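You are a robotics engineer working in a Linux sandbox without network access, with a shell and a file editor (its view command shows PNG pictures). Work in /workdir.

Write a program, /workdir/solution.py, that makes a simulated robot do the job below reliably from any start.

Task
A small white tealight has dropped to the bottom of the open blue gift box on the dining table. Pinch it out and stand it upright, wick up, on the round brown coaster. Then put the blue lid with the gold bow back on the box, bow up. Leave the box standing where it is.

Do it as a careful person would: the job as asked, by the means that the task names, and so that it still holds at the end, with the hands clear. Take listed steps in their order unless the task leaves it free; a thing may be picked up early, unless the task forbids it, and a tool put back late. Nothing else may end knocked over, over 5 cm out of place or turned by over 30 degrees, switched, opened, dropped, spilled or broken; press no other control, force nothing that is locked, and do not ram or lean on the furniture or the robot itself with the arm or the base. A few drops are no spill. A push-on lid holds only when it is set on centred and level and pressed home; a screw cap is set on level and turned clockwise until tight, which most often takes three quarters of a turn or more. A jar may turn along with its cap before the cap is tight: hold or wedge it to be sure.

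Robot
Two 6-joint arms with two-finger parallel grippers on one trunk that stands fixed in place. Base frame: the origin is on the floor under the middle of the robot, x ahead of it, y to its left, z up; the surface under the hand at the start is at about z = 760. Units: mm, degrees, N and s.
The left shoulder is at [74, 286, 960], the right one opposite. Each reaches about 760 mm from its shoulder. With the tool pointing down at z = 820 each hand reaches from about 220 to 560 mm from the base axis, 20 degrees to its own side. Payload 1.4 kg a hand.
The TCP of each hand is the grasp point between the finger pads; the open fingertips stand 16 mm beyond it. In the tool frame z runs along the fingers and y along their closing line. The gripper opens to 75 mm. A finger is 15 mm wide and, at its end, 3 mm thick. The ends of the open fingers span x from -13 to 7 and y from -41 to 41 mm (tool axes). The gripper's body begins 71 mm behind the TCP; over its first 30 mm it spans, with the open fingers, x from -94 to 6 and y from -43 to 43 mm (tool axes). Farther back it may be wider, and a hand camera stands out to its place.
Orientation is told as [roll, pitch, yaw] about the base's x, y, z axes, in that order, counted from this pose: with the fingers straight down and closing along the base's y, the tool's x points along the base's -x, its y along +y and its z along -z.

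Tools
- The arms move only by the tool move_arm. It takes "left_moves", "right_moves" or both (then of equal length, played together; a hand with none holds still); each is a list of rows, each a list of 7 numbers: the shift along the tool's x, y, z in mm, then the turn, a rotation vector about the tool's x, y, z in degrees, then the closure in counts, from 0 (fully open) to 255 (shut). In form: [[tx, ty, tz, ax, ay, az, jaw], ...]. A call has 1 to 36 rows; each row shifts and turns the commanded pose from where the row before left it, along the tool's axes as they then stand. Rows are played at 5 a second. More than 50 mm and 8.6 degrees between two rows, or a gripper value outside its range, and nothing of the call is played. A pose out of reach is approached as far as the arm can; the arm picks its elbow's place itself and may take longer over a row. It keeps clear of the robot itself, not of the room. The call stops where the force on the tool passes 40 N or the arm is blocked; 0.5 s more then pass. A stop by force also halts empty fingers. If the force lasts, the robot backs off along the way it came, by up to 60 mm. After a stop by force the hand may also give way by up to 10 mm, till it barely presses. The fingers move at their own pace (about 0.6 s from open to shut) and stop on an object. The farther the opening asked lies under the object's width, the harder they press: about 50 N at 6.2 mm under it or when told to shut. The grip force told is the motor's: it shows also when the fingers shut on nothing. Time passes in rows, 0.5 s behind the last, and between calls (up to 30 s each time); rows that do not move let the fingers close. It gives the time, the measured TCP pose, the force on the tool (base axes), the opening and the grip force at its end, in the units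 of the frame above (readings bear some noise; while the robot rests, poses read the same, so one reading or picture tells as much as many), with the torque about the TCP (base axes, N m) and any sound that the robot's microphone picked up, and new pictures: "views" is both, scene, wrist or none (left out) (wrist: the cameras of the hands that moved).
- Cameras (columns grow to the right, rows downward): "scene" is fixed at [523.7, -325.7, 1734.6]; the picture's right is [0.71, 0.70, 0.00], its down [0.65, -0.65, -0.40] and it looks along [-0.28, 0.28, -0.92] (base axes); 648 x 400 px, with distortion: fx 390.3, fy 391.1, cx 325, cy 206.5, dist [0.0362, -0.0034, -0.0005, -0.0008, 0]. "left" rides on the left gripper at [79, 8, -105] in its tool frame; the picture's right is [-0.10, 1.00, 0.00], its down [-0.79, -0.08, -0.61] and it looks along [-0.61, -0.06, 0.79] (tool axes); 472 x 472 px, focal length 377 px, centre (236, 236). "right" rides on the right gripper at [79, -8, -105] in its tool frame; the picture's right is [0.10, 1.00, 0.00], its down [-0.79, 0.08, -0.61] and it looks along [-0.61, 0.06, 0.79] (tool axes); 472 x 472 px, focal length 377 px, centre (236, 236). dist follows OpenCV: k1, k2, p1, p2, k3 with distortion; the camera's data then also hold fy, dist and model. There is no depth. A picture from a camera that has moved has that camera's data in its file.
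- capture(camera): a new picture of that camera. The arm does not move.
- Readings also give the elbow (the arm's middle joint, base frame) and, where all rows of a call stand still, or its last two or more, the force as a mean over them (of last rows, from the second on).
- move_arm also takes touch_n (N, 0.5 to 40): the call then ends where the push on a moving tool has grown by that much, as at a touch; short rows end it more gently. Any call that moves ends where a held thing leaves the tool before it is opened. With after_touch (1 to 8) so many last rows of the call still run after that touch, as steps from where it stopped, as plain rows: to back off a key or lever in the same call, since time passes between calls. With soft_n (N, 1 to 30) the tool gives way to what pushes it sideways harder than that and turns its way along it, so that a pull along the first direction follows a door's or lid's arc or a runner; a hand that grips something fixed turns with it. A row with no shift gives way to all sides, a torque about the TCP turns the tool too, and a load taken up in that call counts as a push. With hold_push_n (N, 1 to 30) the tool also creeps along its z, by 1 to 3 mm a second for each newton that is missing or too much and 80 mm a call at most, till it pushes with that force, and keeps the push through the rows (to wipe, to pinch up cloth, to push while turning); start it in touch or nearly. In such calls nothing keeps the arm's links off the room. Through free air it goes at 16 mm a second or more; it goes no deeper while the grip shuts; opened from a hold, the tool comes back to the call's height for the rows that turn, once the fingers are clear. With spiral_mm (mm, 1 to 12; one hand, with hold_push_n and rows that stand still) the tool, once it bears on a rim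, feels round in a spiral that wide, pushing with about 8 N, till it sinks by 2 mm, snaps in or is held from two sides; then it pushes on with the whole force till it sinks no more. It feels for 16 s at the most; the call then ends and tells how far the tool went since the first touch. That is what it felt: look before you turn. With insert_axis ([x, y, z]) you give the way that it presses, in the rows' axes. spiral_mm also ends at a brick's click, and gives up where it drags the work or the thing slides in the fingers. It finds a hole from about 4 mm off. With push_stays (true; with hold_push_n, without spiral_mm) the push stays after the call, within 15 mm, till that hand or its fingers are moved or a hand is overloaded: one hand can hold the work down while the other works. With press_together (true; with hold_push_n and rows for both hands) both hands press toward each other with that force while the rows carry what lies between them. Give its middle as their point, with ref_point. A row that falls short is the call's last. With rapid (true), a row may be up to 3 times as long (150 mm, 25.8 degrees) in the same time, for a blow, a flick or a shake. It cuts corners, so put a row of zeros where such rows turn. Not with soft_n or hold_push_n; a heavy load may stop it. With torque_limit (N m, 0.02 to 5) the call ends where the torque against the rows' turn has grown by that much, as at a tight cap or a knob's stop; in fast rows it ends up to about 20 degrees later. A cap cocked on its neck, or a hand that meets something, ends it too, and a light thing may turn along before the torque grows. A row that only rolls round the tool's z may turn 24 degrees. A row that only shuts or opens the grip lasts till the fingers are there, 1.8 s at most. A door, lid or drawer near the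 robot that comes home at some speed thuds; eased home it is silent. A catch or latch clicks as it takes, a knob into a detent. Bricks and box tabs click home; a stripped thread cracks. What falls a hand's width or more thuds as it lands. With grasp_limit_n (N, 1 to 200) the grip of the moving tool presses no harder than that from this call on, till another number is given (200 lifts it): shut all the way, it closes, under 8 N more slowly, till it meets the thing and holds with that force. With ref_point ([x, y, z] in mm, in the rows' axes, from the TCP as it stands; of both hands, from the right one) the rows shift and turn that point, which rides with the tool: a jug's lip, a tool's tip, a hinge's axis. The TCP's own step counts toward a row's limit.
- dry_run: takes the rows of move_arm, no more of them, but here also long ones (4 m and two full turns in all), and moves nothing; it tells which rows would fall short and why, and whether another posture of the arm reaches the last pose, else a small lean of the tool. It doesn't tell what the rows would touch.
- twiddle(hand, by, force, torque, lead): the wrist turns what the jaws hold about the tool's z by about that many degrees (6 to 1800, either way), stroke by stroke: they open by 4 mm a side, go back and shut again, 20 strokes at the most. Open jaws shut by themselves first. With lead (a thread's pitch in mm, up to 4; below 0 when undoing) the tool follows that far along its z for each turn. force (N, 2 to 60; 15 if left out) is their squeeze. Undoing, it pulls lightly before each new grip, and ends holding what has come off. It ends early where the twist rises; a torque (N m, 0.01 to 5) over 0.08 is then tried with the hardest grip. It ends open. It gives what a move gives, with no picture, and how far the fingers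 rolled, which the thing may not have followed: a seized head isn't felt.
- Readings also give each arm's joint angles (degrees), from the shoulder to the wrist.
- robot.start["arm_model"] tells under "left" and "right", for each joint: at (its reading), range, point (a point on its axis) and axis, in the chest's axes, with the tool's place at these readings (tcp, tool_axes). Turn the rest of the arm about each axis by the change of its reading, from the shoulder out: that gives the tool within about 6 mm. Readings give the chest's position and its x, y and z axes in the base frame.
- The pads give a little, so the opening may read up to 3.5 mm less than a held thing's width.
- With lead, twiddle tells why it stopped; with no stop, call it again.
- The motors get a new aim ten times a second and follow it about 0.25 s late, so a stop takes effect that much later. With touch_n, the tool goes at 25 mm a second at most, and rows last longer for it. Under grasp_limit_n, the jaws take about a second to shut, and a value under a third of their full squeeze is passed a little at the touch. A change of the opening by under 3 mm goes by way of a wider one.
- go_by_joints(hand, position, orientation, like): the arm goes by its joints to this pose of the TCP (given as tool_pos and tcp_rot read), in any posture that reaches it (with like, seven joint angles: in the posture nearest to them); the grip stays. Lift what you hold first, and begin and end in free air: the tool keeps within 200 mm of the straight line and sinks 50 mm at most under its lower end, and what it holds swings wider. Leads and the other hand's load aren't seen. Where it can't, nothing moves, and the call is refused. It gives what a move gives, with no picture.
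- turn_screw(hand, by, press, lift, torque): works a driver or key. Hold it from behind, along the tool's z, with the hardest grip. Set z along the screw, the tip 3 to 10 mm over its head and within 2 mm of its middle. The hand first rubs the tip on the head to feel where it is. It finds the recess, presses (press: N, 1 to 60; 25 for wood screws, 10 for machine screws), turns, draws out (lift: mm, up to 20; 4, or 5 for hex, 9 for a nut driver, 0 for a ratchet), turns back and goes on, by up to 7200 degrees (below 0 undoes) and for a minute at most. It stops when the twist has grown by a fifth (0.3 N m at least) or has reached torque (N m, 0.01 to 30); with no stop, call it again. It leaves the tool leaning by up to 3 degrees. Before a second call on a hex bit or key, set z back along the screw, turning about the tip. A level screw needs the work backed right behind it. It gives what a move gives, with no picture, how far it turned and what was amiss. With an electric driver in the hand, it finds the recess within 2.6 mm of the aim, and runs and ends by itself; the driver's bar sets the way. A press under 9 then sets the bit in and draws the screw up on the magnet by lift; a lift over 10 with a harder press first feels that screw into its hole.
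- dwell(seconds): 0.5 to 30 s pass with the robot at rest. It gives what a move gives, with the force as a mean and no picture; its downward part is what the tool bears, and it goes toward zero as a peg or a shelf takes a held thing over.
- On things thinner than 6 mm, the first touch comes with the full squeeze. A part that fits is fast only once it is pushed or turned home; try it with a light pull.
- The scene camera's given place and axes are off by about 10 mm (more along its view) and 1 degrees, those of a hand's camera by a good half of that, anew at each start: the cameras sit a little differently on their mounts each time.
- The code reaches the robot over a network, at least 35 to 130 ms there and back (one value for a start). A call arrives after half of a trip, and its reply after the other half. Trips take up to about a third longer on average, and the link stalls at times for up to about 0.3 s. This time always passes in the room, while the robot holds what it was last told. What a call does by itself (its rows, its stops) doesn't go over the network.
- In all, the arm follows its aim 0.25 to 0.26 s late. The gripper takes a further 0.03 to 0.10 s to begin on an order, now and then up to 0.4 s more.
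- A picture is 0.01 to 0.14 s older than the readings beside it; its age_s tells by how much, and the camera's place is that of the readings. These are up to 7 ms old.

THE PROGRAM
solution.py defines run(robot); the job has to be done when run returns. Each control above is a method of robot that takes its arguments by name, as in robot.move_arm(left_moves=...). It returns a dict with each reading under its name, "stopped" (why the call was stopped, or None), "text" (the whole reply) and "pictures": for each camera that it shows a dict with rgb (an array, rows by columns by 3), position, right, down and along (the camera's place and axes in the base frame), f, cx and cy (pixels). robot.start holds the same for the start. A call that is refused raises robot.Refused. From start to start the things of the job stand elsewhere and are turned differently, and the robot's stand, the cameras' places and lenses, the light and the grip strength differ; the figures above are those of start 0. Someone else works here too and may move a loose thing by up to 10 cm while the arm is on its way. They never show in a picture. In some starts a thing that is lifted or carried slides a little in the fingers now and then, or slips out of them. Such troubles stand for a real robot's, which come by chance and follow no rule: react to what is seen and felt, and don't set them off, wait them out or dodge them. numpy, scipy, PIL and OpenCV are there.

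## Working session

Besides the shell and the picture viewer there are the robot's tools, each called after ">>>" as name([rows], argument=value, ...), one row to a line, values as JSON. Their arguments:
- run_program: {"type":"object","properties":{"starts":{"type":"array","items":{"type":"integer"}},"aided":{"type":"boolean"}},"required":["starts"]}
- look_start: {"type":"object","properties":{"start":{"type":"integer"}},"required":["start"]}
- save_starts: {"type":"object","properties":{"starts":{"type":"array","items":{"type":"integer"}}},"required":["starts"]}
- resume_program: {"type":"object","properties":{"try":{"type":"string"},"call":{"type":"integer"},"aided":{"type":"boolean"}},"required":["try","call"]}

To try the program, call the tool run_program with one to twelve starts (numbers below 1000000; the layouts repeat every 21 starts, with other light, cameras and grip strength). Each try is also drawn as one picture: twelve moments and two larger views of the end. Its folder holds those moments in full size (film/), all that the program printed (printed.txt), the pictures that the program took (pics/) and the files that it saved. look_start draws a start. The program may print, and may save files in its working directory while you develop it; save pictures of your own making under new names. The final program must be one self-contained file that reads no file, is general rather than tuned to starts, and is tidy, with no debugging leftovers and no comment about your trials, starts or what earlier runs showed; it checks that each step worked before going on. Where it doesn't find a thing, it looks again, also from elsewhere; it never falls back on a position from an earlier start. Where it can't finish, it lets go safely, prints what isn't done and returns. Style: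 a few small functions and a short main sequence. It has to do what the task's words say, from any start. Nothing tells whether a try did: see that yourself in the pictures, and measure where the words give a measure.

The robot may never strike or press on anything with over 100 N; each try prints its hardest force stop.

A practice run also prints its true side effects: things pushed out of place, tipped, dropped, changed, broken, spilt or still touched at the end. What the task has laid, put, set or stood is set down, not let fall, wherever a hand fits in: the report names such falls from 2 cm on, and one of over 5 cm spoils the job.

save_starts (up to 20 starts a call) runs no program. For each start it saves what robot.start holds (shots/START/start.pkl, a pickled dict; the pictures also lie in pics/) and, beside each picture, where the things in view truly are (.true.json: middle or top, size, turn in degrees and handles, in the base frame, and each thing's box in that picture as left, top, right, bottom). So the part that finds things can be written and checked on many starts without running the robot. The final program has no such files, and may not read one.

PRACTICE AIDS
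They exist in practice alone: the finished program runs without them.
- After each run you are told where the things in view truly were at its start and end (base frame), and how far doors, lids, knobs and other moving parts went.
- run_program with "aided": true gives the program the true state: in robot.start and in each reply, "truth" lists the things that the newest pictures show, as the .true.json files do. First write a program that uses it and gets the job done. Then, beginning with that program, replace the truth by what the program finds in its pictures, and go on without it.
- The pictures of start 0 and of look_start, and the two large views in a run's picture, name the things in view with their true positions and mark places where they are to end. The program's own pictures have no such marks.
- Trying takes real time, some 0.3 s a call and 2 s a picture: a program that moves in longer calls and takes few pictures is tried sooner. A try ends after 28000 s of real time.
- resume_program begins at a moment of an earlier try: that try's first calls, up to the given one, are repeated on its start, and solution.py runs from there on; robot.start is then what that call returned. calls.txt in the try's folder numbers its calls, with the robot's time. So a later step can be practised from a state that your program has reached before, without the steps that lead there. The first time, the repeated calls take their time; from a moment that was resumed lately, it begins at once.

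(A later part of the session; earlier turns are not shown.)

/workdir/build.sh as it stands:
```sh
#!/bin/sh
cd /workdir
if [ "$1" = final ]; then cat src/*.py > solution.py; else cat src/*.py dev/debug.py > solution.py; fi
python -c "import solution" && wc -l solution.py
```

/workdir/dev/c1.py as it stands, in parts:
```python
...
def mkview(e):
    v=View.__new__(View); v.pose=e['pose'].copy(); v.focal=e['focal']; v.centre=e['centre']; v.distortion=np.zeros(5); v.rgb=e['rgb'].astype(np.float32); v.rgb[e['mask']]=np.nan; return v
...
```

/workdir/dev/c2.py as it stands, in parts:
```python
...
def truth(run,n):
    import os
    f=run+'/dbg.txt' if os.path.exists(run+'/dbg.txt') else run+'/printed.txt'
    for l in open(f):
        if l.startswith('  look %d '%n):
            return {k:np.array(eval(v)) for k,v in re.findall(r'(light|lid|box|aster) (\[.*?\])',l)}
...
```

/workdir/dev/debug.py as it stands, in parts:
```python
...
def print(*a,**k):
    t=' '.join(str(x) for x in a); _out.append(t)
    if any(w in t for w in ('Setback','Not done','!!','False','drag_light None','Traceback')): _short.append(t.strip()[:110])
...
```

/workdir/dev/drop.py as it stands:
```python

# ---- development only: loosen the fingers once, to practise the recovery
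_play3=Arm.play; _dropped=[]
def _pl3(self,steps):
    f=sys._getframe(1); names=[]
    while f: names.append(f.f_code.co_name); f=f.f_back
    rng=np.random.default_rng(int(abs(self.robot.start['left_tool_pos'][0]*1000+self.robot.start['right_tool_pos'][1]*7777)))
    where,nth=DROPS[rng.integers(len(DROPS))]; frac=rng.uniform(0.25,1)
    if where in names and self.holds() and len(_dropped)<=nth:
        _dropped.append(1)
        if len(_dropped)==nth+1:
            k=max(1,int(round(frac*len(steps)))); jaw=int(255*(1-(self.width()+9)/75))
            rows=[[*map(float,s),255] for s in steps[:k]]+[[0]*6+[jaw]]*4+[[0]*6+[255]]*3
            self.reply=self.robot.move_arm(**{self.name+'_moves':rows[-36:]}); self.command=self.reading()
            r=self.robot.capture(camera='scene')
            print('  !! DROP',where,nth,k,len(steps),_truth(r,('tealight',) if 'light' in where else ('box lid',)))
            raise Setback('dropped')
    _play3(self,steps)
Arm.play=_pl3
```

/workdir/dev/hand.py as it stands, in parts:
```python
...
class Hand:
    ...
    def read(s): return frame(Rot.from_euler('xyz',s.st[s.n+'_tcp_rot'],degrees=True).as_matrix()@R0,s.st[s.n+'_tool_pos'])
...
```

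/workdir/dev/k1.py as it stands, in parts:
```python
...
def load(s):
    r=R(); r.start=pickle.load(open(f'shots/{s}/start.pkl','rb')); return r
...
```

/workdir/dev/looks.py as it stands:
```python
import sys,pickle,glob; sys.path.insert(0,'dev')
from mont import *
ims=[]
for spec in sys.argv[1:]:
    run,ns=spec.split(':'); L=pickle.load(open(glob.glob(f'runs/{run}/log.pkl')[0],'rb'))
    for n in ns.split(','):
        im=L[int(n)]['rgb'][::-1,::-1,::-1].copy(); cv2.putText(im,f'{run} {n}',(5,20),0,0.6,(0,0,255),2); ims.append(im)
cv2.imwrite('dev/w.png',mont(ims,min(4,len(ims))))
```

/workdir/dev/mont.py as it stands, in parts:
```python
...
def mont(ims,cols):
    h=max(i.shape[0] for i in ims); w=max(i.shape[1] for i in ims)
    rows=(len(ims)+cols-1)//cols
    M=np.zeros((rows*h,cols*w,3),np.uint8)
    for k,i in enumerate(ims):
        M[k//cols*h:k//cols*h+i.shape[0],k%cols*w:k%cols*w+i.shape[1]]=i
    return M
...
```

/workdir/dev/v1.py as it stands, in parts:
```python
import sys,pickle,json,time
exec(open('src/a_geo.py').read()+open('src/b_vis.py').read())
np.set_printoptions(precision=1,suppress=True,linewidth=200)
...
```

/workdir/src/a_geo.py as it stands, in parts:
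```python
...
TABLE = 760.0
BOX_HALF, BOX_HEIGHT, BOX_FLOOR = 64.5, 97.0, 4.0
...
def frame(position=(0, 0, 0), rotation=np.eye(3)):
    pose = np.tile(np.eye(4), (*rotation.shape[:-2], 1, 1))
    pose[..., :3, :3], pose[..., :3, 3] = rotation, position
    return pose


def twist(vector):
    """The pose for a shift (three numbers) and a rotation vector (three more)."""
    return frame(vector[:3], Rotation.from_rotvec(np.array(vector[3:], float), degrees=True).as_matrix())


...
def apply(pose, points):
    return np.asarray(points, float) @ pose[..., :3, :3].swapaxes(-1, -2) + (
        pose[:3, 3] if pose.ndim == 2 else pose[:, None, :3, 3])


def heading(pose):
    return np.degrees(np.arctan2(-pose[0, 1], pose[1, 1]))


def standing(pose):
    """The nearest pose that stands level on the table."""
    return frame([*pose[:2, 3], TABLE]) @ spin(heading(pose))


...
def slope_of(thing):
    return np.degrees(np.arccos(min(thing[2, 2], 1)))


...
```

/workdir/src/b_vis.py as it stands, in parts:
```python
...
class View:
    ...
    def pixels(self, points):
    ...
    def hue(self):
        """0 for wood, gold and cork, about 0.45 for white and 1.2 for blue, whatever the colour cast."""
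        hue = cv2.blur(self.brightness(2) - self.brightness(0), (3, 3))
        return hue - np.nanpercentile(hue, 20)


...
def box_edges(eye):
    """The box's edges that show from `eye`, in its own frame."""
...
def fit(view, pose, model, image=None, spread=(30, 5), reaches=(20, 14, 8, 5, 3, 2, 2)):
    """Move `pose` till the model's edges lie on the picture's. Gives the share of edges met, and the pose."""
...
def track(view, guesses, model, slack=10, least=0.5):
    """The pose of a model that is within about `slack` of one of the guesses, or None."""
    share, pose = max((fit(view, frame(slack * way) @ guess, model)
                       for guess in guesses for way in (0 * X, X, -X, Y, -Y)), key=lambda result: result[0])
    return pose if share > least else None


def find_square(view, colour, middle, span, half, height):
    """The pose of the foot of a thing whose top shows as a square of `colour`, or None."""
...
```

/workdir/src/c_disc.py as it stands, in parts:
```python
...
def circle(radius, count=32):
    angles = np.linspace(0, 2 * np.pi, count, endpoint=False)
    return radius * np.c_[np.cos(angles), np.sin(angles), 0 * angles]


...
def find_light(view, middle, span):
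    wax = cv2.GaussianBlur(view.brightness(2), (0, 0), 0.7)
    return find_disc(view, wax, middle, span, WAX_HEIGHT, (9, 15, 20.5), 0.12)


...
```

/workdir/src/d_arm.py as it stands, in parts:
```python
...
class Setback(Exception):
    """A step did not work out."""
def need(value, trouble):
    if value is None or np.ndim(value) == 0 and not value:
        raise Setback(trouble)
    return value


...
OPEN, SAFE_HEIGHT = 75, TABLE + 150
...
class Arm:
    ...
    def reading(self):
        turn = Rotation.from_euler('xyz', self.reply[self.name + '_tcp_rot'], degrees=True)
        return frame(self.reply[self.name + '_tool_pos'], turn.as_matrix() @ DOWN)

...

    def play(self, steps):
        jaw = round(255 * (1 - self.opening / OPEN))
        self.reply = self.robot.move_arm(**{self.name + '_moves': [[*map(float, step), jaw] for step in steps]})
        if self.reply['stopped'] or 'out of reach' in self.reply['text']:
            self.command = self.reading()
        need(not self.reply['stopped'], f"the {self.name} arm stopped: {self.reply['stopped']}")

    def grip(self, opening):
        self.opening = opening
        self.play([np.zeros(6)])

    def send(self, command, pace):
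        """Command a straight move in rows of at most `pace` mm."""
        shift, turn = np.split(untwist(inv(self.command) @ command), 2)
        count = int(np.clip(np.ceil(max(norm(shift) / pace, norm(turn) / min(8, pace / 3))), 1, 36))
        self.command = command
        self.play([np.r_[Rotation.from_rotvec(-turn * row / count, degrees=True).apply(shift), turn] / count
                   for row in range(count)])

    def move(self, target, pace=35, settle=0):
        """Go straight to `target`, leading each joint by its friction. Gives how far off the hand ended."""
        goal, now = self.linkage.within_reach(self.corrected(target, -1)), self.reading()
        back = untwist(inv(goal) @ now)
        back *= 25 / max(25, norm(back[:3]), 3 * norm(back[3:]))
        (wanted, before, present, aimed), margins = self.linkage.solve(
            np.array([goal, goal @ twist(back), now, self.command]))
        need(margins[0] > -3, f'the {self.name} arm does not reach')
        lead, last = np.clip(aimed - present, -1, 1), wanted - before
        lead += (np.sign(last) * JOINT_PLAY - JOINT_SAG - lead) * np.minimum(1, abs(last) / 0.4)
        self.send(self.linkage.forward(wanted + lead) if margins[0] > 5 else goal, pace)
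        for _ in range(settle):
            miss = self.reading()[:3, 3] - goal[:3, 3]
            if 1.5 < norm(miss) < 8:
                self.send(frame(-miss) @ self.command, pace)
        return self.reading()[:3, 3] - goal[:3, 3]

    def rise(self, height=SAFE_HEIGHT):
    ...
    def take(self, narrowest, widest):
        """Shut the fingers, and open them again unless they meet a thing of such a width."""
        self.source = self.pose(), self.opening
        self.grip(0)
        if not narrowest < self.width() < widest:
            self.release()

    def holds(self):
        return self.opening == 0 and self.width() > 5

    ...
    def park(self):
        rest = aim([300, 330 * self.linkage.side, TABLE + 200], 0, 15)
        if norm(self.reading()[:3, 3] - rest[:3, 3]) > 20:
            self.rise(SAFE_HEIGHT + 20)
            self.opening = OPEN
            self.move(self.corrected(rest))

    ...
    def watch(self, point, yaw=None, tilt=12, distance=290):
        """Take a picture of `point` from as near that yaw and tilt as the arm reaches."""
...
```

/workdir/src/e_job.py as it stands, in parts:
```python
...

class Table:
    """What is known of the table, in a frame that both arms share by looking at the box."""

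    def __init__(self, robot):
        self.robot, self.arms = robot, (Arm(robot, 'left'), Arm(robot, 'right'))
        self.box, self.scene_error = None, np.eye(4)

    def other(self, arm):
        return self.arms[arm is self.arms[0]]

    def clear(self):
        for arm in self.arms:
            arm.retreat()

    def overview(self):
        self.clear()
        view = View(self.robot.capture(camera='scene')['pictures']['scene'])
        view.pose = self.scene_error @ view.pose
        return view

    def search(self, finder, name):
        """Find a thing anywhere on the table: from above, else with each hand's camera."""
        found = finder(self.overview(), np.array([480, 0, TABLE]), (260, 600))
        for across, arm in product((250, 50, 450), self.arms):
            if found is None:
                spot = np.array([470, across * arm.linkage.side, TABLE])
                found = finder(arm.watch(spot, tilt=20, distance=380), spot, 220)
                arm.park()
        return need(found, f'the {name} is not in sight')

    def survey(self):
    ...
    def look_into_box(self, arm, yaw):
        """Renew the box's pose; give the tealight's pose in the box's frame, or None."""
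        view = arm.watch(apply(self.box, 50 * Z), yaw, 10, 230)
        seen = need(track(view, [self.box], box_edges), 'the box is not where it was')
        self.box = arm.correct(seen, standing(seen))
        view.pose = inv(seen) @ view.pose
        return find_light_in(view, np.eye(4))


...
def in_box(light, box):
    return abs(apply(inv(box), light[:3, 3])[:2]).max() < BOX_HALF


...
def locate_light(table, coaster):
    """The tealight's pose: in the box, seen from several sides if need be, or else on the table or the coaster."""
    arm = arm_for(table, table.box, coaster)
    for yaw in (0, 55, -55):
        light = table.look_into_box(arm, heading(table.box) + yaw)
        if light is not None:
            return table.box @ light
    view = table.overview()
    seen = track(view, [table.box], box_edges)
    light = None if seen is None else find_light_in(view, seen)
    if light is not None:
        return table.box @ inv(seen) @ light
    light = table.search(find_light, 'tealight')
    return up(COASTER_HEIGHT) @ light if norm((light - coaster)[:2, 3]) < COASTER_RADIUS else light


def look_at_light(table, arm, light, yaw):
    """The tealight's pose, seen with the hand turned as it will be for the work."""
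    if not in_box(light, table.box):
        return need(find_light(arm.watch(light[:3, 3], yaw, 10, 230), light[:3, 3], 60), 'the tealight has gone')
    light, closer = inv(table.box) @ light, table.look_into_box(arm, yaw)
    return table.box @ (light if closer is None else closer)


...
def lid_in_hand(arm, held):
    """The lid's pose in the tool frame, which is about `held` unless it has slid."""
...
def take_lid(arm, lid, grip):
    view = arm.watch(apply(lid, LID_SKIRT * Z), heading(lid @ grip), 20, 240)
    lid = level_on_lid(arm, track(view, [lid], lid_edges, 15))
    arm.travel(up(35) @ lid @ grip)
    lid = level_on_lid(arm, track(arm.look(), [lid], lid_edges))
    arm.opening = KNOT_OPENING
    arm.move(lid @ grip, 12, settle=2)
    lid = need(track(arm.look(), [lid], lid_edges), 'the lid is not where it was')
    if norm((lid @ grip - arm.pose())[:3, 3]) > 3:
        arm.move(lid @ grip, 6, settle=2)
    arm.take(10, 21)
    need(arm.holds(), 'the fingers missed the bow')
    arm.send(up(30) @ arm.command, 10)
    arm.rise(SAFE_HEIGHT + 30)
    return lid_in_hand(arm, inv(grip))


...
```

View /workdir/dev/w.png

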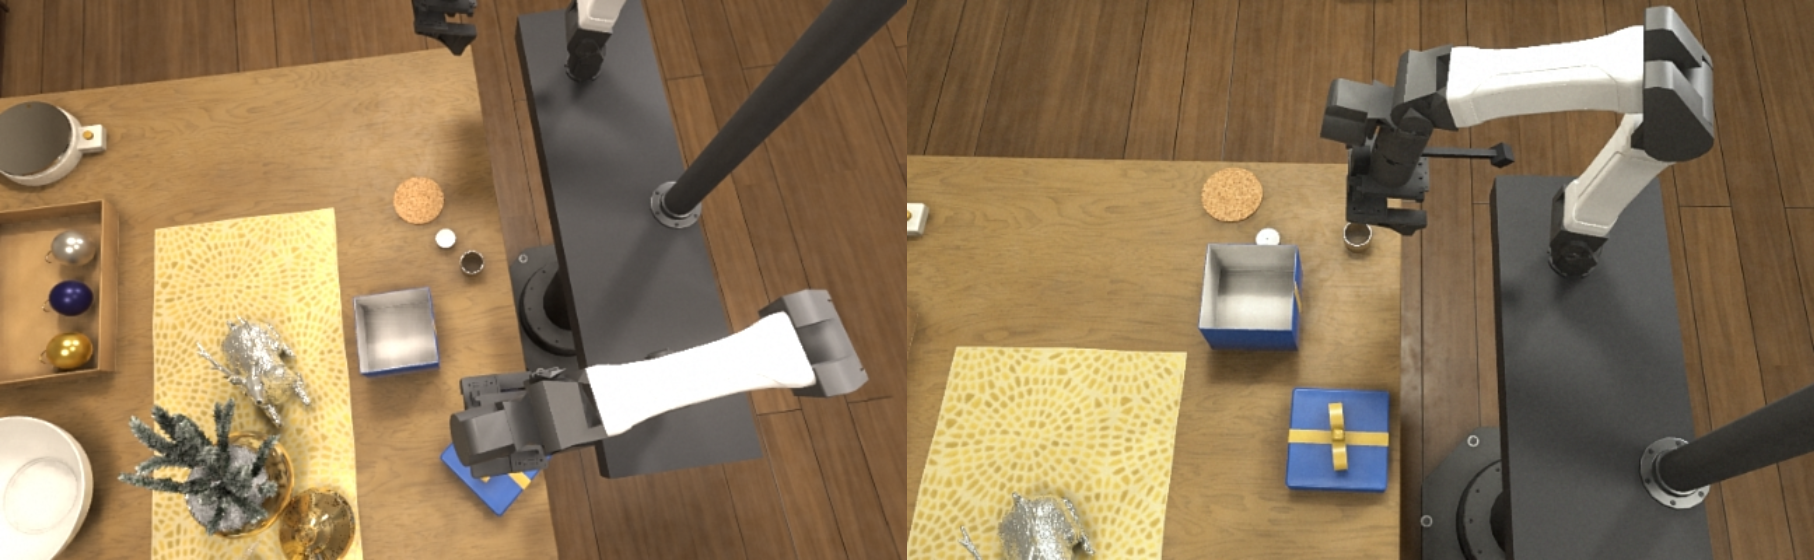

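```bash
cd /workdir && cat > dev/t1.py <<'E'
import sys; sys.path.insert(0,'dev')
from c2 import *
np.set_printoptions(precision=2)
def show(p): return '%s y%.1f s%.1f'%(p[:3,3].round(1),heading(p),slope_of(p))
ims=[]
for spec in sys.argv[1:]:
    run,n=spec.split(':'); n=int(n); run='runs/'+run
    e=pickle.load(open(run+'/log.pkl','rb'))[n]; v=mkview(e); T=truth(run,n)
    pale = np.clip(2 - abs(v.hue() - 0.52) / 0.17, 0, 1)
    g=find_square(v,pale,T['box']*[1,1,0]+760*Z,150,BOX_HALF,BOX_HEIGHT)
    print(spec,'guess',show(g))
    t=time.time()
    res=[fit(v,frame(7*w)@g,box_edges) for w in (0*X,X,-X,Y,-Y)]
    print('  r1',[round(r[0],2) for r in res],'%.2fs'%(time.time()-t)); b=max(res,key=lambda r:r[0]); print('  ',show(b[1]))
    res=[fit(v,frame(7*w)@standing(b[1]),box_edges) for w in (0*X,X,-X,Y,-Y)]
    print('  r2 standing',[round(r[0],2) for r in res]); b2=max(res,key=lambda r:r[0]); print('  ',show(b2[1]))
    res=[fit(v,frame(7*w)@b[1],box_edges) for w in (0*X,X,-X,Y,-Y,Z,-Z)]
    print('  r2',[round(r[0],2) for r in res]); b2=max(res,key=lambda r:r[0]); print('  ',show(b2[1]))
    im=e['rgb'][:,:,::-1].copy()
    for q in v.pixels(apply(b[1],box_edges((inv(b[1])@v.pose)[:3,3])[:,:3])): cv2.circle(im,tuple(int(round(x)) for x in q),1,(0,0,255),-1)
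    ims.append(im[::-1,::-1])
cv2.imwrite('dev/w.png',mont(ims,4))
E
python dev/t1.py 018_start7:21 018_start7:45 011_start12:0 018_start5:0 015_start52:2 015_start52:3 014_start51:2 011_start22:3; grep -A1 "look [23] " runs/015_start52/dbg.txt | grep track
```

```text
018_start7:21 guess [470. 151. 760.] y9.0 s0.0
  r1 [np.float64(0.69), np.float64(0.69), np.float64(0.69), np.float64(0.69), np.float64(0.69)] 0.08s
   [467.4 159.7 763.9] y1.0 s4.6
  r2 standing [np.float64(1.0), np.float64(1.0), np.float64(1.0), np.float64(1.0), np.float64(1.0)]
   [467.7 153.1 759.8] y0.8 s0.1
  r2 [np.float64(0.69), np.float64(0.69), np.float64(0.69), np.float64(1.0), np.float64(0.69), np.float64(0.69), np.float64(0.69)]
   [467.7 153.2 759.9] y0.8 s0.0
018_start7:45 guess [465. 146. 760.] y9.0 s0.0
  r1 [np.float64(0.67), np.float64(0.67), np.float64(0.67), np.float64(0.67), np.float64(0.67)] 0.09s
   [467.2 156.4 763.2] y1.0 s3.8
  r2 standing [np.float64(1.0), np.float64(1.0), np.float64(1.0), np.float64(1.0), np.float64(1.0)]
   [467.5 151.  760. ] y0.7 s0.0
  r2 [np.float64(0.68), np.float64(0.68), np.float64(0.68), np.float64(1.0), np.float64(0.68), np.float64(0.68), np.float64(0.68)]
   [467.5 151.1 760. ] y0.7 s0.0
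011_start12:0 guess [551. -20. 760.] y-0.0 s0.0
  r1 [np.float64(0.77), np.float64(0.4), np.float64(0.77), np.float64(0.77), np.float64(0.77)] 0.08s
   [535.9 -25.4 776.2] y-3.1 s5.0
  r2 standing [np.float64(0.77), np.float64(0.77), np.float64(0.77), np.float64(0.77), np.float64(0.77)]
   [535.9 -25.4 776.2] y-3.1 s5.0
  r2 [np.float64(0.77), np.float64(0.77), np.float64(0.77), np.float64(0.77), np.float64(0.77), np.float64(0.77), np.float64(0.77)]
   [535.9 -25.4 776.2] y-3.1 s5.0
018_start5:0 guess [422. -15. 760.] y-0.0 s0.0
  r1 [np.float64(0.78), np.float64(0.78), np.float64(0.78), np.float64(0.78), np.float64(0.78)] 0.08s
   [421.6 -10.1 767.5] y1.9 s2.0
  r2 standing [np.float64(0.78), np.float64(0.78), np.float64(0.78), np.float64(0.78), np.float64(0.78)]
   [421.6 -10.1 767.5] y1.9 s2.0
  r2 [np.float64(0.78), np.float64(0.78), np.float64(0.78), np.float64(0.78), np.float64(0.78), np.float64(0.78), np.float64(0.78)]
   [421.6 -10.1 767.5] y1.9 s2.0
015_start52:2 guess [530. 160. 760.] y9.0 s0.0
  r1 [np.float64(0.57), np.float64(0.57), np.float64(0.57), np.float64(0.57), np.float64(0.57)] 0.07s
   [533.8 161.1 758. ] y-2.4 s0.8
  r2 standing [np.float64(0.57), np.float64(0.57), np.float64(0.57), np.float64(0.57), np.float64(0.57)]
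   [533.8 161.1 758. ] y-2.4 s0.8
  r2 [np.float64(0.57), np.float64(0.57), np.float64(0.57), np.float64(0.57), np.float64(0.57), np.float64(0.57), np.float64(0.57)]
   [533.8 161.1 758. ] y-2.4 s0.8
015_start52:3 guess [530. 165. 760.] y-0.0 s0.0
  r1 [np.float64(0.59), np.float64(0.59), np.float64(0.59), np.float64(0.59), np.float64(0.59)] 0.07s
   [533.8 161.3 759.7] y-2.3 s0.0
  r2 standing [np.float64(0.59), np.float64(0.59), np.float64(0.59), np.float64(0.59), np.float64(0.59)]
   [533.8 161.3 759.7] y-2.4 s0.0
  r2 [np.float64(0.59), np.float64(0.59), np.float64(0.59), np.float64(0.59), np.float64(0.59), np.float64(0.59), np.float64(0.59)]
   [533.8 161.3 759.7] y-2.4 s0.0
014_start51:2 guess [450. -72. 760.] y-0.0 s0.0
  r1 [np.float64(0.6), np.float64(0.6), np.float64(0.6), np.float64(0.6), np.float64(0.6)] 0.07s
   [449.1 -77.4 752.1] y-0.8 s2.1
  r2 standing [np.float64(0.6), np.float64(0.6), np.float64(0.6), np.float64(0.6), np.float64(0.59)]
   [449.1 -77.5 752.1] y-0.8 s2.1
  r2 [np.float64(0.6), np.float64(0.6), np.float64(0.6), np.float64(0.6), np.float64(0.6), np.float64(0.6), np.float64(0.6)]
   [449.1 -77.5 752.1] y-0.8 s2.1
011_start22:3 guess [ 520. -167.  760.] y-9.0 s0.0
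  r1 [np.float64(0.63), np.float64(0.63), np.float64(0.63), np.float64(0.63), np.float64(0.48)] 0.08s
   [ 515.8 -167.5  761.3] y-0.9 s0.2
  r2 standing [np.float64(0.63), np.float64(0.63), np.float64(0.63), np.float64(0.63), np.float64(0.63)]
   [ 515.8 -167.5  761.3] y-0.9 s0.2
  r2 [np.float64(0.63), np.float64(0.63), np.float64(0.63), np.float64(0.63), np.float64(0.63), np.float64(0.63), np.float64(0.63)]
   [ 515.8 -167.5  761.3] y-0.9 s0.2
    track box_edges 0.57 [533.8 161.1 758. ] y-2.4 s0.8
    track box_edges 0.59 [533.8 161.3 759.7] y-2.4 s0.0
```

View /workdir/dev/w.png

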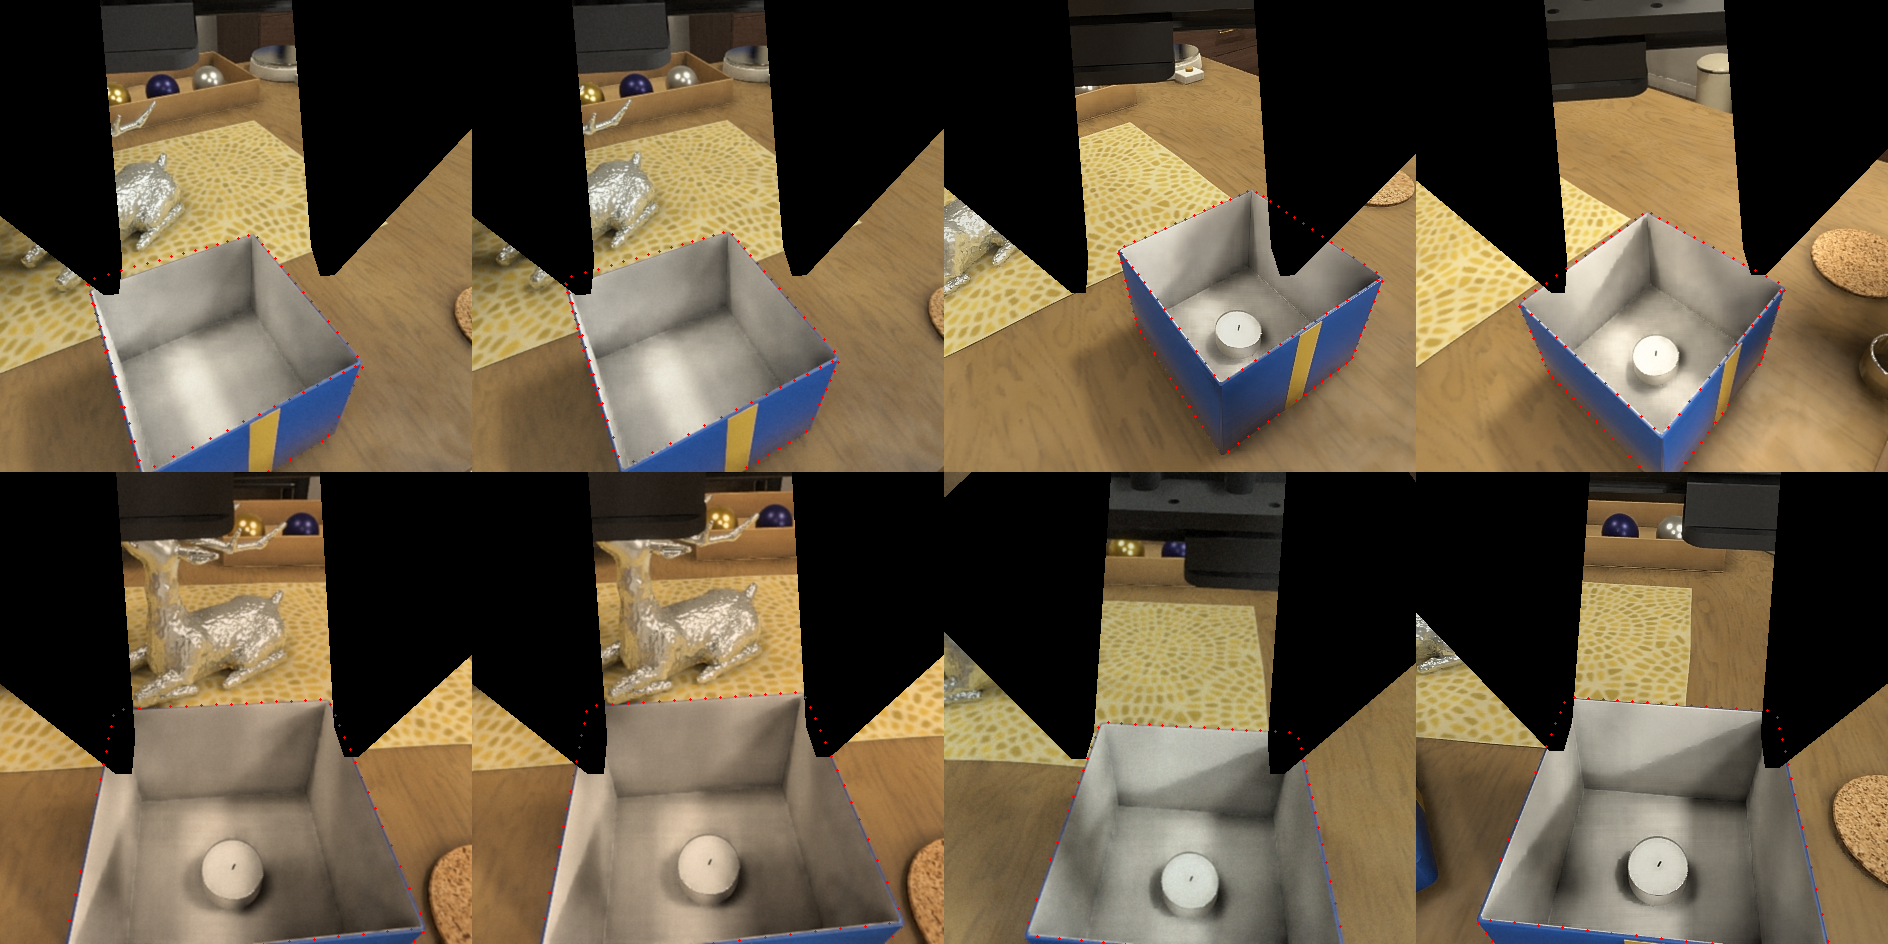

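```bash
cd /workdir && python - <<'E'
def sub(p,a,b):
    s=open(p).read(); assert s.count(a)==1,(p,a); open(p,'w').write(s.replace(a,b))
sub('src/b_vis.py','''    share, pose = max((fit(view, frame(slack * way) @ guess, model)
                       for guess in guesses for way in (0 * X, X, -X, Y, -Y)), key=lambda result: result[0])
    return pose if share > least else None
''','''    for _ in range(2):
        share, pose = max((fit(view, frame(slack * way) @ guess, model)
                           for guess in guesses for way in (0 * X, X, -X, Y, -Y)), key=lambda result: result[0])
        guesses = [pose]
    return pose if share > least else None
''')
sub('src/e_job.py','''    def overview(self):
        self.clear()
        view''','''    def overview(self):
        view''')
sub('src/e_job.py','''        """Find a thing anywhere on the table: from above, else with each hand's camera."""
        found = finder(self.overview(), np.array([480, 0, TABLE]), (260, 600))
        for across, arm in product((250, 50, 450), self.arms):
            if found is None:
                spot = np.array([470, across * arm.linkage.side, TABLE])
                found = finder(arm.watch(spot, tilt=20, distance=380), spot, 220)
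                arm.park()
        return need(found, f'the {name} is not in sight')
''','''        """Find a thing anywhere on the table, from above and with each hand's camera."""
        self.clear()
        found = finder(self.overview(), *WHOLE_TABLE)
        for (ahead, tilt), across, arm in product(((300, 0), (480, 15)), (330, 100, 500), self.arms):
            if found is None:
                spot = np.array([ahead, across * arm.linkage.side, TABLE])
                found = finder(arm.watch(spot, tilt=tilt, distance=380), spot + 80 * X, 200)
                found = finder(self.overview(), *WHOLE_TABLE) if found is None else found
                arm.park()
        return need(found, f'the {name} is not in sight')
''')
sub('src/e_job.py','''class Table:
''','''WHOLE_TABLE = np.array([480, 0, TABLE]), (260, 600)


class Table:
''')
sub('src/e_job.py','''yaw, 10, 230)
        seen = need(track(view, [self.box], box_edges), 'the box''','''yaw, 10, 240)
        seen = need(track(view, [self.box], box_edges, least=0.4), 'the box''')
sub('src/e_job.py','''    view = table.overview()
    seen = track''','''    arm.park()
    view = table.overview()
    seen = track''')
sub('src/e_job.py','''    if not in_box(light, table.box):
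        return need(find_light(arm.watch(light[:3, 3], yaw, 10, 230), light[:3, 3], 60), 'the tealight has gone')
    light, closer = inv(table.box) @ light, table.look_into_box(arm, yaw)
    return table.box @ (light if closer is None else closer)
''','''    if in_box(light, table.box):
        light, closer = inv(table.box) @ light, table.look_into_box(arm, yaw)
        return table.box @ (light if closer is None else closer)
    for tilt in (10, -15):
        closer = find_light(arm.watch(light[:3, 3], yaw, tilt, 230), light[:3, 3], 60)
        if closer is not None:
            return closer
    raise Setback('the tealight has gone')
''')
sub('src/d_arm.py','''    def play(self, steps):
        jaw = round(255 * (1 - self.opening / OPEN))
        self.reply = self.robot.move_arm(**{self.name + '_moves': [[*map(float, step), jaw] for step in steps]})
        if self.reply['stopped'] or 'out of reach' in self.reply['text']:
            self.command = self.reading()
''','''    def play(self, steps):
        jaw = round(255 * (1 - self.opening / OPEN))
        self.reply = self.robot.move_arm(**{self.name + '_moves': [[*map(float, step), jaw] for step in steps]})
        for step in steps:
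            self.command = self.command @ twist(step)
        if self.reply['stopped'] or 'out of reach' in self.reply['text']:
            self.command = self.reading()
''')
sub('src/d_arm.py','''        self.command = command
        self.play(''','''        self.play(''')
sub('dev/drop.py',"; self.command=self.reading()","\n            for s in steps[:k]: self.command=self.command@twist(s)\n            if self.reply['stopped']: self.command=self.reading()")
sub('dev/drop.py',"if where in names and self.holds()","if where in names and len(steps)>1 and self.holds()")
E
grep -rh "out of reach" runs/*/dbg.txt | cut -c1-250 | sort | uniq -c | sort -rn | head; grep -A25 "look 21 " runs/018_start1/dbg.txt | cut -c1-200 | head -30; grep -B8 "look 21 " runs/018_start1/dbg.txt | cut -c1-200;  python dev/looks.py 018_start1:20,21 014_start50:12,13
```

```text
  look 21 r lid_in_hand<take_lid<shut_box mount 1.00 light [571.0, -338.0, 774.0] y-89.0 t0 | x lid [512.0, 73.0, 912.0] y38.0 t2 | t box [520.0, -162.0, 808.0] y-90.0 t0
    track lid_edges 0.36 None
Setback: the lid hangs askew
  grip r 0 -> 14.8
  move r retreat<clear<attempt t=120 [513.5  72.2 816.2] y37 t41 m58 miss [0.1 1.3 7.1] w 14.8
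  grip r 45 -> 44.8
  move r park<retreat<clear t=126 [ 295.4 -332.7  959.8] y0 t16 m48 miss [2.9 0.3 5.8] w 75.0
    track box_edges 0.86 [ 515.8 -168.9  750.5] y0.1 s4.4
  move r watch<survey<shut_box t=128 [ 463.7 -183.9  969.3] y16 t12 m26 miss [-1.6 -0.8  8. ] w 75.0
  look 22 r watch<survey<shut_box mount 1.00 light [571.0, -338.0, 774.0] y-89.0 t0 | x lid [519.0, 78.0, 786.0] y38.0 t0 | t box [520.0, -162.0, 808.0] y-90.0 t0 | aster [570.0, -339.0, 763.0] y52.0 
    track box_edges 0.90 [ 515.5 -170.1  759.3] y-0.9 s1.0
    correct r [ 0.   0.  -0.7 -0.8  0.5 -0. ] => [-11.9  -9.5  -0.2] [ 1.2 -1.8  0. ]
  move r park<survey<shut_box t=130 [ 293.5 -335.9  959.9] y0 t17 m47 miss [-3.2 -0.6  4. ] w 75.0
  move l watch<survey<shut_box t=133 [441.8 -94.  941.8] y-46 t32 m32 miss [0.1 0.4 2. ] w 75.0
  look 23 l watch<survey<shut_box mount 0.97 light [571.0, -338.0, 774.0] y-89.0 t0 | x lid [519.0, 78.0, 786.0] y38.0 t0 | t box [520.0, -162.0, 808.0] y-90.0 t0 | aster [570.0, -339.0, 763.0] y52.0 
    track box_edges 0.97 [ 516.1 -168.9  760.2] y-0.9 s0.0
    correct l [ 0.6  1.2  0.2  0.  -0.  -0. ] => [-1.4 -6.1 -5. ] [0.7 0.8 0.5]
  move l park<survey<shut_box t=137 [296.3 325.9 955. ] y0 t14 m53 miss [5.8 1.3 3.3] w 75.0
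    track lid_edges 1.00 [519.6  68.3 754.3] y38.0 s1.1
    plan_lid ('right', 40, '[ 515.5 -170.1  830.5] y-0.9 s0.0')
  move r watch<shut_box<attempt t=140 [452.4  14.4 934.2] y39 t24 m25 miss [ 1.4 -0.8  8.4] w 75.0
  look 24 r watch<shut_box<attempt mount 1.00 light [571.0, -338.0, 774.0] y-89.0 t0 | x lid [519.0, 78.0, 786.0] y38.0 t0 | t box [520.0, -162.0, 808.0] y-90.0 t0 | aster [570.0, -339.0, 763.0] y52.0
    track lid_edges 1.00 [517.9  70.6 762. ] y37.1 s0.6
    correct r [-0.   0.   2.  -0.  -0.6  0. ] => [-9.1 -7.5 -1.1] [ 0.9 -1.3  0. ]
    plan_lid ('right', 40, '[ 515.5 -170.1  830.5] y-0.9 s0.0')
  move r watch<take_lid<shut_box t=142 [482.6  32.  900. ] y37 t24 m10 miss [ 1.3 -2.3 10. ] w 75.0
  look 19 r take_lid<shut_box<attempt mount 1.00 light [571.0, -338.0, 774.0] y-89.0 t0 | x lid [517.0, 78.0, 786.0] y38.0 t0 | t box [520.0, -162.0, 808.0] y-90.0 t0 | aster [570.0, -339.0, 763.0] y5
    track lid_edges 0.88 [516.2  75.9 759.8] y36.9 s0.5
    correct r [ 0.   0.  -0.2  0.4 -0.3 -0. ] => [-8.4 -3.8 -0.3] [ 0.4 -1.3  0. ]
  move r take_lid<shut_box<attempt t=111 [509.7  71.1 806.7] y37 t40 m60 miss [ 3.2  1.7 10.8] w 45.1
  look 20 r take_lid<shut_box<attempt mount 1.00 light [571.0, -338.0, 774.0] y-89.0 t0 | x lid [517.0, 78.0, 786.0] y38.0 t0 | t box [520.0, -162.0, 808.0] y-90.0 t0 | aster [570.0, -339.0, 763.0] y5
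    track lid_edges 0.78 [515.9  76.8 759.3] y37.0 s0.1
  move r take_lid<shut_box<attempt t=112 [509.3  72.  806. ] y37 t40 m60 miss [ 4.2  0.2 10.2] w 45.1
  grip r 0 -> 14.8
  look 21 r lid_in_hand<take_lid<shut_box mount 1.00 light [571.0, -338.0, 774.0] y-89.0 t0 | x lid [512.0, 73.0, 912.0] y38.0 t2 | t box [520.0, -162.0, 808.0] y-90.0 t0
```

View /workdir/dev/w.png

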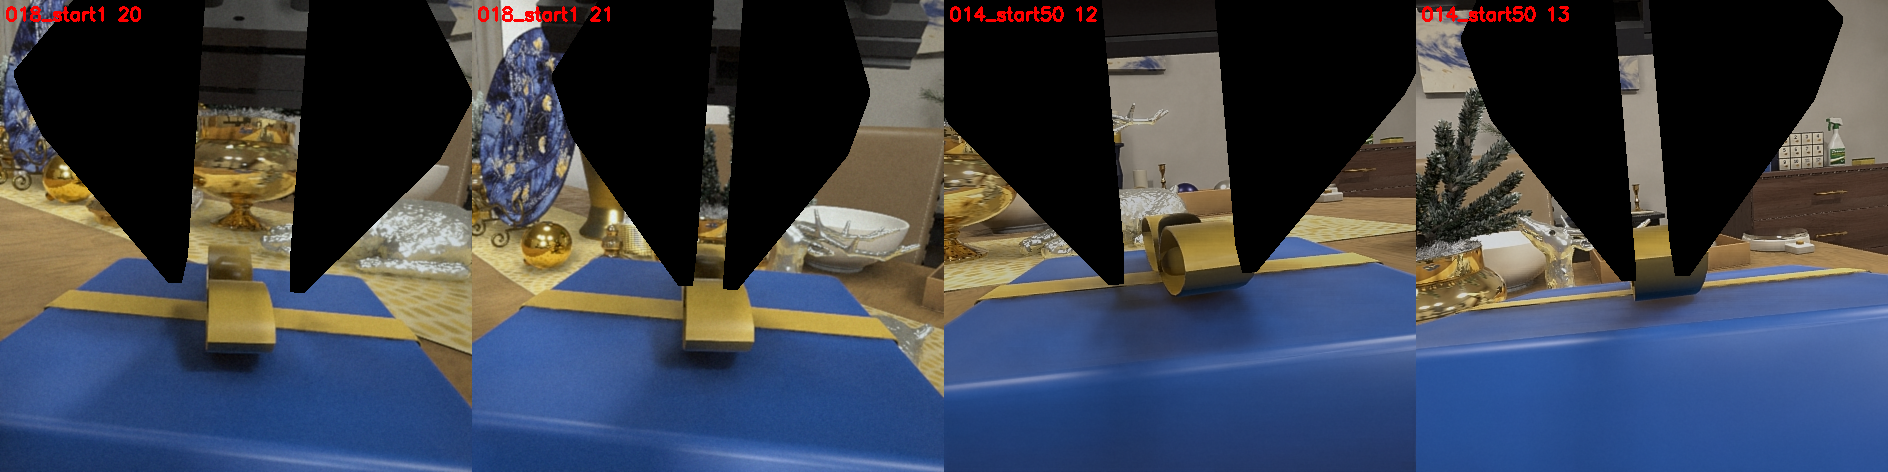

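```bash
cd /workdir && python - <<'E'
def sub(p,a,b):
    s=open(p).read(); assert s.count(a)==1,(p,a); open(p,'w').write(s.replace(a,b))
sub('src/e_job.py','''    arm.take(10, 21)
''','''    held = inv(arm.pose()) @ lid
    arm.take(10, 21)
''')
sub('src/e_job.py',"return lid_in_hand(arm, inv(grip))","return lid_in_hand(arm, held)")
E
cat > solution.py <<'E'
import numpy as np
def run(robot):
    def go(**k):
        r=robot.move_arm(**k); print(r['stopped'],r['left_tool_pos'],r['right_tool_pos'],'|',r['text'].split('\n')[0][:400])
    for i in range(5): go(right_moves=[[-20,0,0,0,0,0,0]]*(8 if i==0 else 1))
    for i in range(5): go(right_moves=[[-8,0,0,0,0,0,0]]*1)
    go(right_moves=[[20,0,0,0,0,0,0]]*12)
    for i in range(4): go(right_moves=[[0,20,0,0,0,0,0]]*4)
    go(right_moves=[[0,-20,0,0,0,0,0]]*8)
E
```

```text
(no output)
```

>>> run_program(starts=[0], aided=true)

```text
start 0: the program ran to its end; ended at 18 s after 16 calls; force stops 0; side effects: none; picture: runs/019_start0/film.png
truly, at the start (base frame, mm): tealight middle [470.0, -127.0, 772.0], turned -90.0 degrees; coaster top [329.0, -381.0, 766.0], turned 41.0 degrees; box lid middle [334.0, 157.0, 786.0], turned 117.0 degrees; gift box middle [470.0, -127.0, 808.0], turned -90.0 degrees; napkin ring middle [320.0, -247.0, 774.0], turned -90.0 degrees; coaster middle [329.0, -381.0, 763.0], turned 41.0 degrees
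truly, at the end (base frame, mm): tealight middle [470.0, -127.0, 772.0], turned -90.0 degrees; coaster top [329.0, -381.0, 766.0], turned 41.0 degrees; box lid middle [334.0, 157.0, 786.0], turned 117.0 degrees; gift box middle [470.0, -127.0, 808.0], turned -90.0 degrees; napkin ring middle [320.0, -247.0, 774.0], turned -90.0 degrees; coaster middle [329.0, -381.0, 763.0], turned 41.0 degrees
None [268.0, 56.6, 1014.0] [382.9, -223.3, 1012.2] | clock: 1.4
None [268.0, 56.6, 1014.0] [391.4, -223.9, 1010.7] | clock: 2.1
None [268.0, 56.6, 1014.0] [399.4, -224.5, 1009.1] | clock: 2.9
None [268.0, 56.6, 1014.0] [404.2, -224.3, 1007.9] | clock: 3.8
None [268.0, 56.6, 1014.0] [409.3, -224.3, 1007.4] | clock: 4.5
None [268.0, 56.6, 1014.0] [415.6, -225.2, 1005.6] | clock: 5.3
None [268.0, 56.6, 1014.0] [415.6, -225.5, 1005.7] | clock: 6.0
None [268.0, 56.6, 1014.0] [422.2, -225.0, 1003.3] | clock: 6.8
None [268.0, 56.6, 1014.0] [422.3, -224.9, 1003.6] | clock: 7.6
None [268.0, 56.6, 1014.0] [429.1, -225.3, 1002.9] | clock: 8.3
None [268.0, 56.5, 1014.0] [197.2, -225.4, 992.4] | clock: 11.3
None [268.0, 56.6, 1014.0] [189.6, -149.5, 992.5] | clock: 12.7
None [268.0, 56.6, 1014.0] [189.7, -70.5, 993.1] | clock: 14.0
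None [267.8, 70.7, 1014.4] [186.9, -58.4, 995.9] | clock: 15.0
None [267.8, 70.7, 1014.4] [186.9, -58.4, 995.9] | clock: 15.8
None [268.5, 61.0, 1014.0] [195.7, -199.7, 993.7] | clock: 17.9
```

```bash
cd /workdir && python - <<'E'
s=open('solution.py').read()
s=s.replace("r['text'].split('\\n')[0][:400]","[l[:330] for l in r['text'].split('\\n') if not l.startswith(('left_','right_','clock','chest'))]")
open('solution.py','w').write(s)
E
```

```text
(no output)
```

>>> run_program(starts=[0], aided=true)

```text
start 0: the program ran to its end; ended at 18 s after 16 calls; force stops 0; side effects: none; picture: runs/020_start0/film.png
truly, at the start (base frame, mm): tealight middle [470.0, -127.0, 772.0], turned -90.0 degrees; coaster top [329.0, -381.0, 766.0], turned 41.0 degrees; box lid middle [334.0, 157.0, 786.0], turned 117.0 degrees; gift box middle [470.0, -127.0, 808.0], turned -90.0 degrees; napkin ring middle [320.0, -247.0, 774.0], turned -90.0 degrees; coaster middle [329.0, -381.0, 763.0], turned 41.0 degrees
truly, at the end (base frame, mm): tealight middle [470.0, -127.0, 772.0], turned -90.0 degrees; coaster top [329.0, -381.0, 766.0], turned 41.0 degrees; box lid middle [334.0, 157.0, 786.0], turned 117.0 degrees; gift box middle [470.0, -127.0, 808.0], turned -90.0 degrees; napkin ring middle [320.0, -247.0, 774.0], turned -90.0 degrees; coaster middle [329.0, -381.0, 763.0], turned 41.0 degrees
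w a turn about the tool's z of: [110.0, -130.0]"]
None [268.0, 56.6, 1014.0] [404.2, -224.3, 1007.9] | ['right hand out of reach, approached as far as the arm can: row 1 (row 1: joint 4 at its end (1 is at the shoulder); short by 16.0 mm and 0.0 degrees)', "right joints allow a turn about the tool's z of: [110.0, -130.0]"]
None [268.0, 56.6, 1014.0] [409.3, -224.3, 1007.4] | ['right hand out of reach, approached as far as the arm can: row 1 (row 1: joint 4 at its end (1 is at the shoulder); short by 16.0 mm and 0.0 degrees)', "right joints allow a turn about the tool's z of: [110.0, -130.0]"]
None [268.0, 56.6, 1014.0] [415.6, -225.2, 1005.6] | ["right joints allow a turn about the tool's z of: [0.0, 0.0]"]
None [268.0, 56.6, 1014.0] [415.6, -225.5, 1005.7] | ['right hand out of reach, approached as far as the arm can: row 1 (row 1: joint 4 at its end (1 is at the shoulder); short by 9.0 mm and 0.0 degrees)', "right joints allow a turn about the tool's z of: [110.0, -130.0]"]
None [268.0, 56.6, 1014.0] [422.2, -225.0, 1003.3] | ["right joints allow a turn about the tool's z of: [0.0, 0.0]"]
None [268.0, 56.6, 1014.0] [422.3, -224.9, 1003.6] | ['right hand out of reach, approached as far as the arm can: row 1 (row 1: joint 4 at its end (1 is at the shoulder); short by 9.0 mm and 0.0 degrees)', "right joints allow a turn about the tool's z of: [110.0, -130.0]"]
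None [268.0, 56.6, 1014.0] [429.1, -225.3, 1002.9] | ["right joints allow a turn about the tool's z of: [110.0, 0.0]"]
None [268.0, 56.5, 1014.0] [197.2, -225.4, 992.4] | ["right joints allow a turn about the tool's z of: [100.0, -160.0]"]
None [268.0, 56.6, 1014.0] [189.6, -149.5, 992.5] | ["right joints allow a turn about the tool's z of: [80.0, -170.0]"]
None [268.0, 56.6, 1014.0] [189.7, -70.5, 993.1] | ["right joints allow a turn about the tool's z of: [60.0, -50.0]"]
None [267.8, 70.7, 1014.4] [186.9, -58.4, 995.9] | ['right hand out of reach, approached as far as the arm can: row 2 (row 2: the arm would meet the other arm; short by 13.0 mm and 0.0 degrees)', "right joints allow a turn about the tool's z of: [60.0, 0.0]"]
None [267.8, 70.7, 1014.4] [186.9, -58.4, 995.9] | ['right hand out of reach, approached as far as the arm can: row 1 (row 1: the arm would meet the other arm; short by 21.0 mm and 0.0 degrees)', "right joints allow a turn about the tool's z of: [60.0, 0.0]"]
None [268.5, 61.0, 1014.0] [195.7, -199.7, 993.7] | ["right joints allow a turn about the tool's z of: [90.0, -160.0]"]
```

```bash
cd /workdir && python - <<'E'
def sub(p,a,b):
    s=open(p).read(); assert s.count(a)==1,(p,a); open(p,'w').write(s.replace(a,b))
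sub('src/d_arm.py','''        return self.reading()[:3, 3] - goal[:3, 3]
''','''        miss = self.reading()[:3, 3] - goal[:3, 3]
        need(norm(miss) < 35, f'the {self.name} arm fell short')
        return miss
''')
E
./build.sh; (echo "DROPS=[('seat_lid',0),('seat_lid',0),('hook_lid',0),('hook_lid',1),('take_lid',0),('take_lid',1)]"; cat dev/drop.py) >> solution.py; python -c "import solution"
```

```text
1050 solution.py
```

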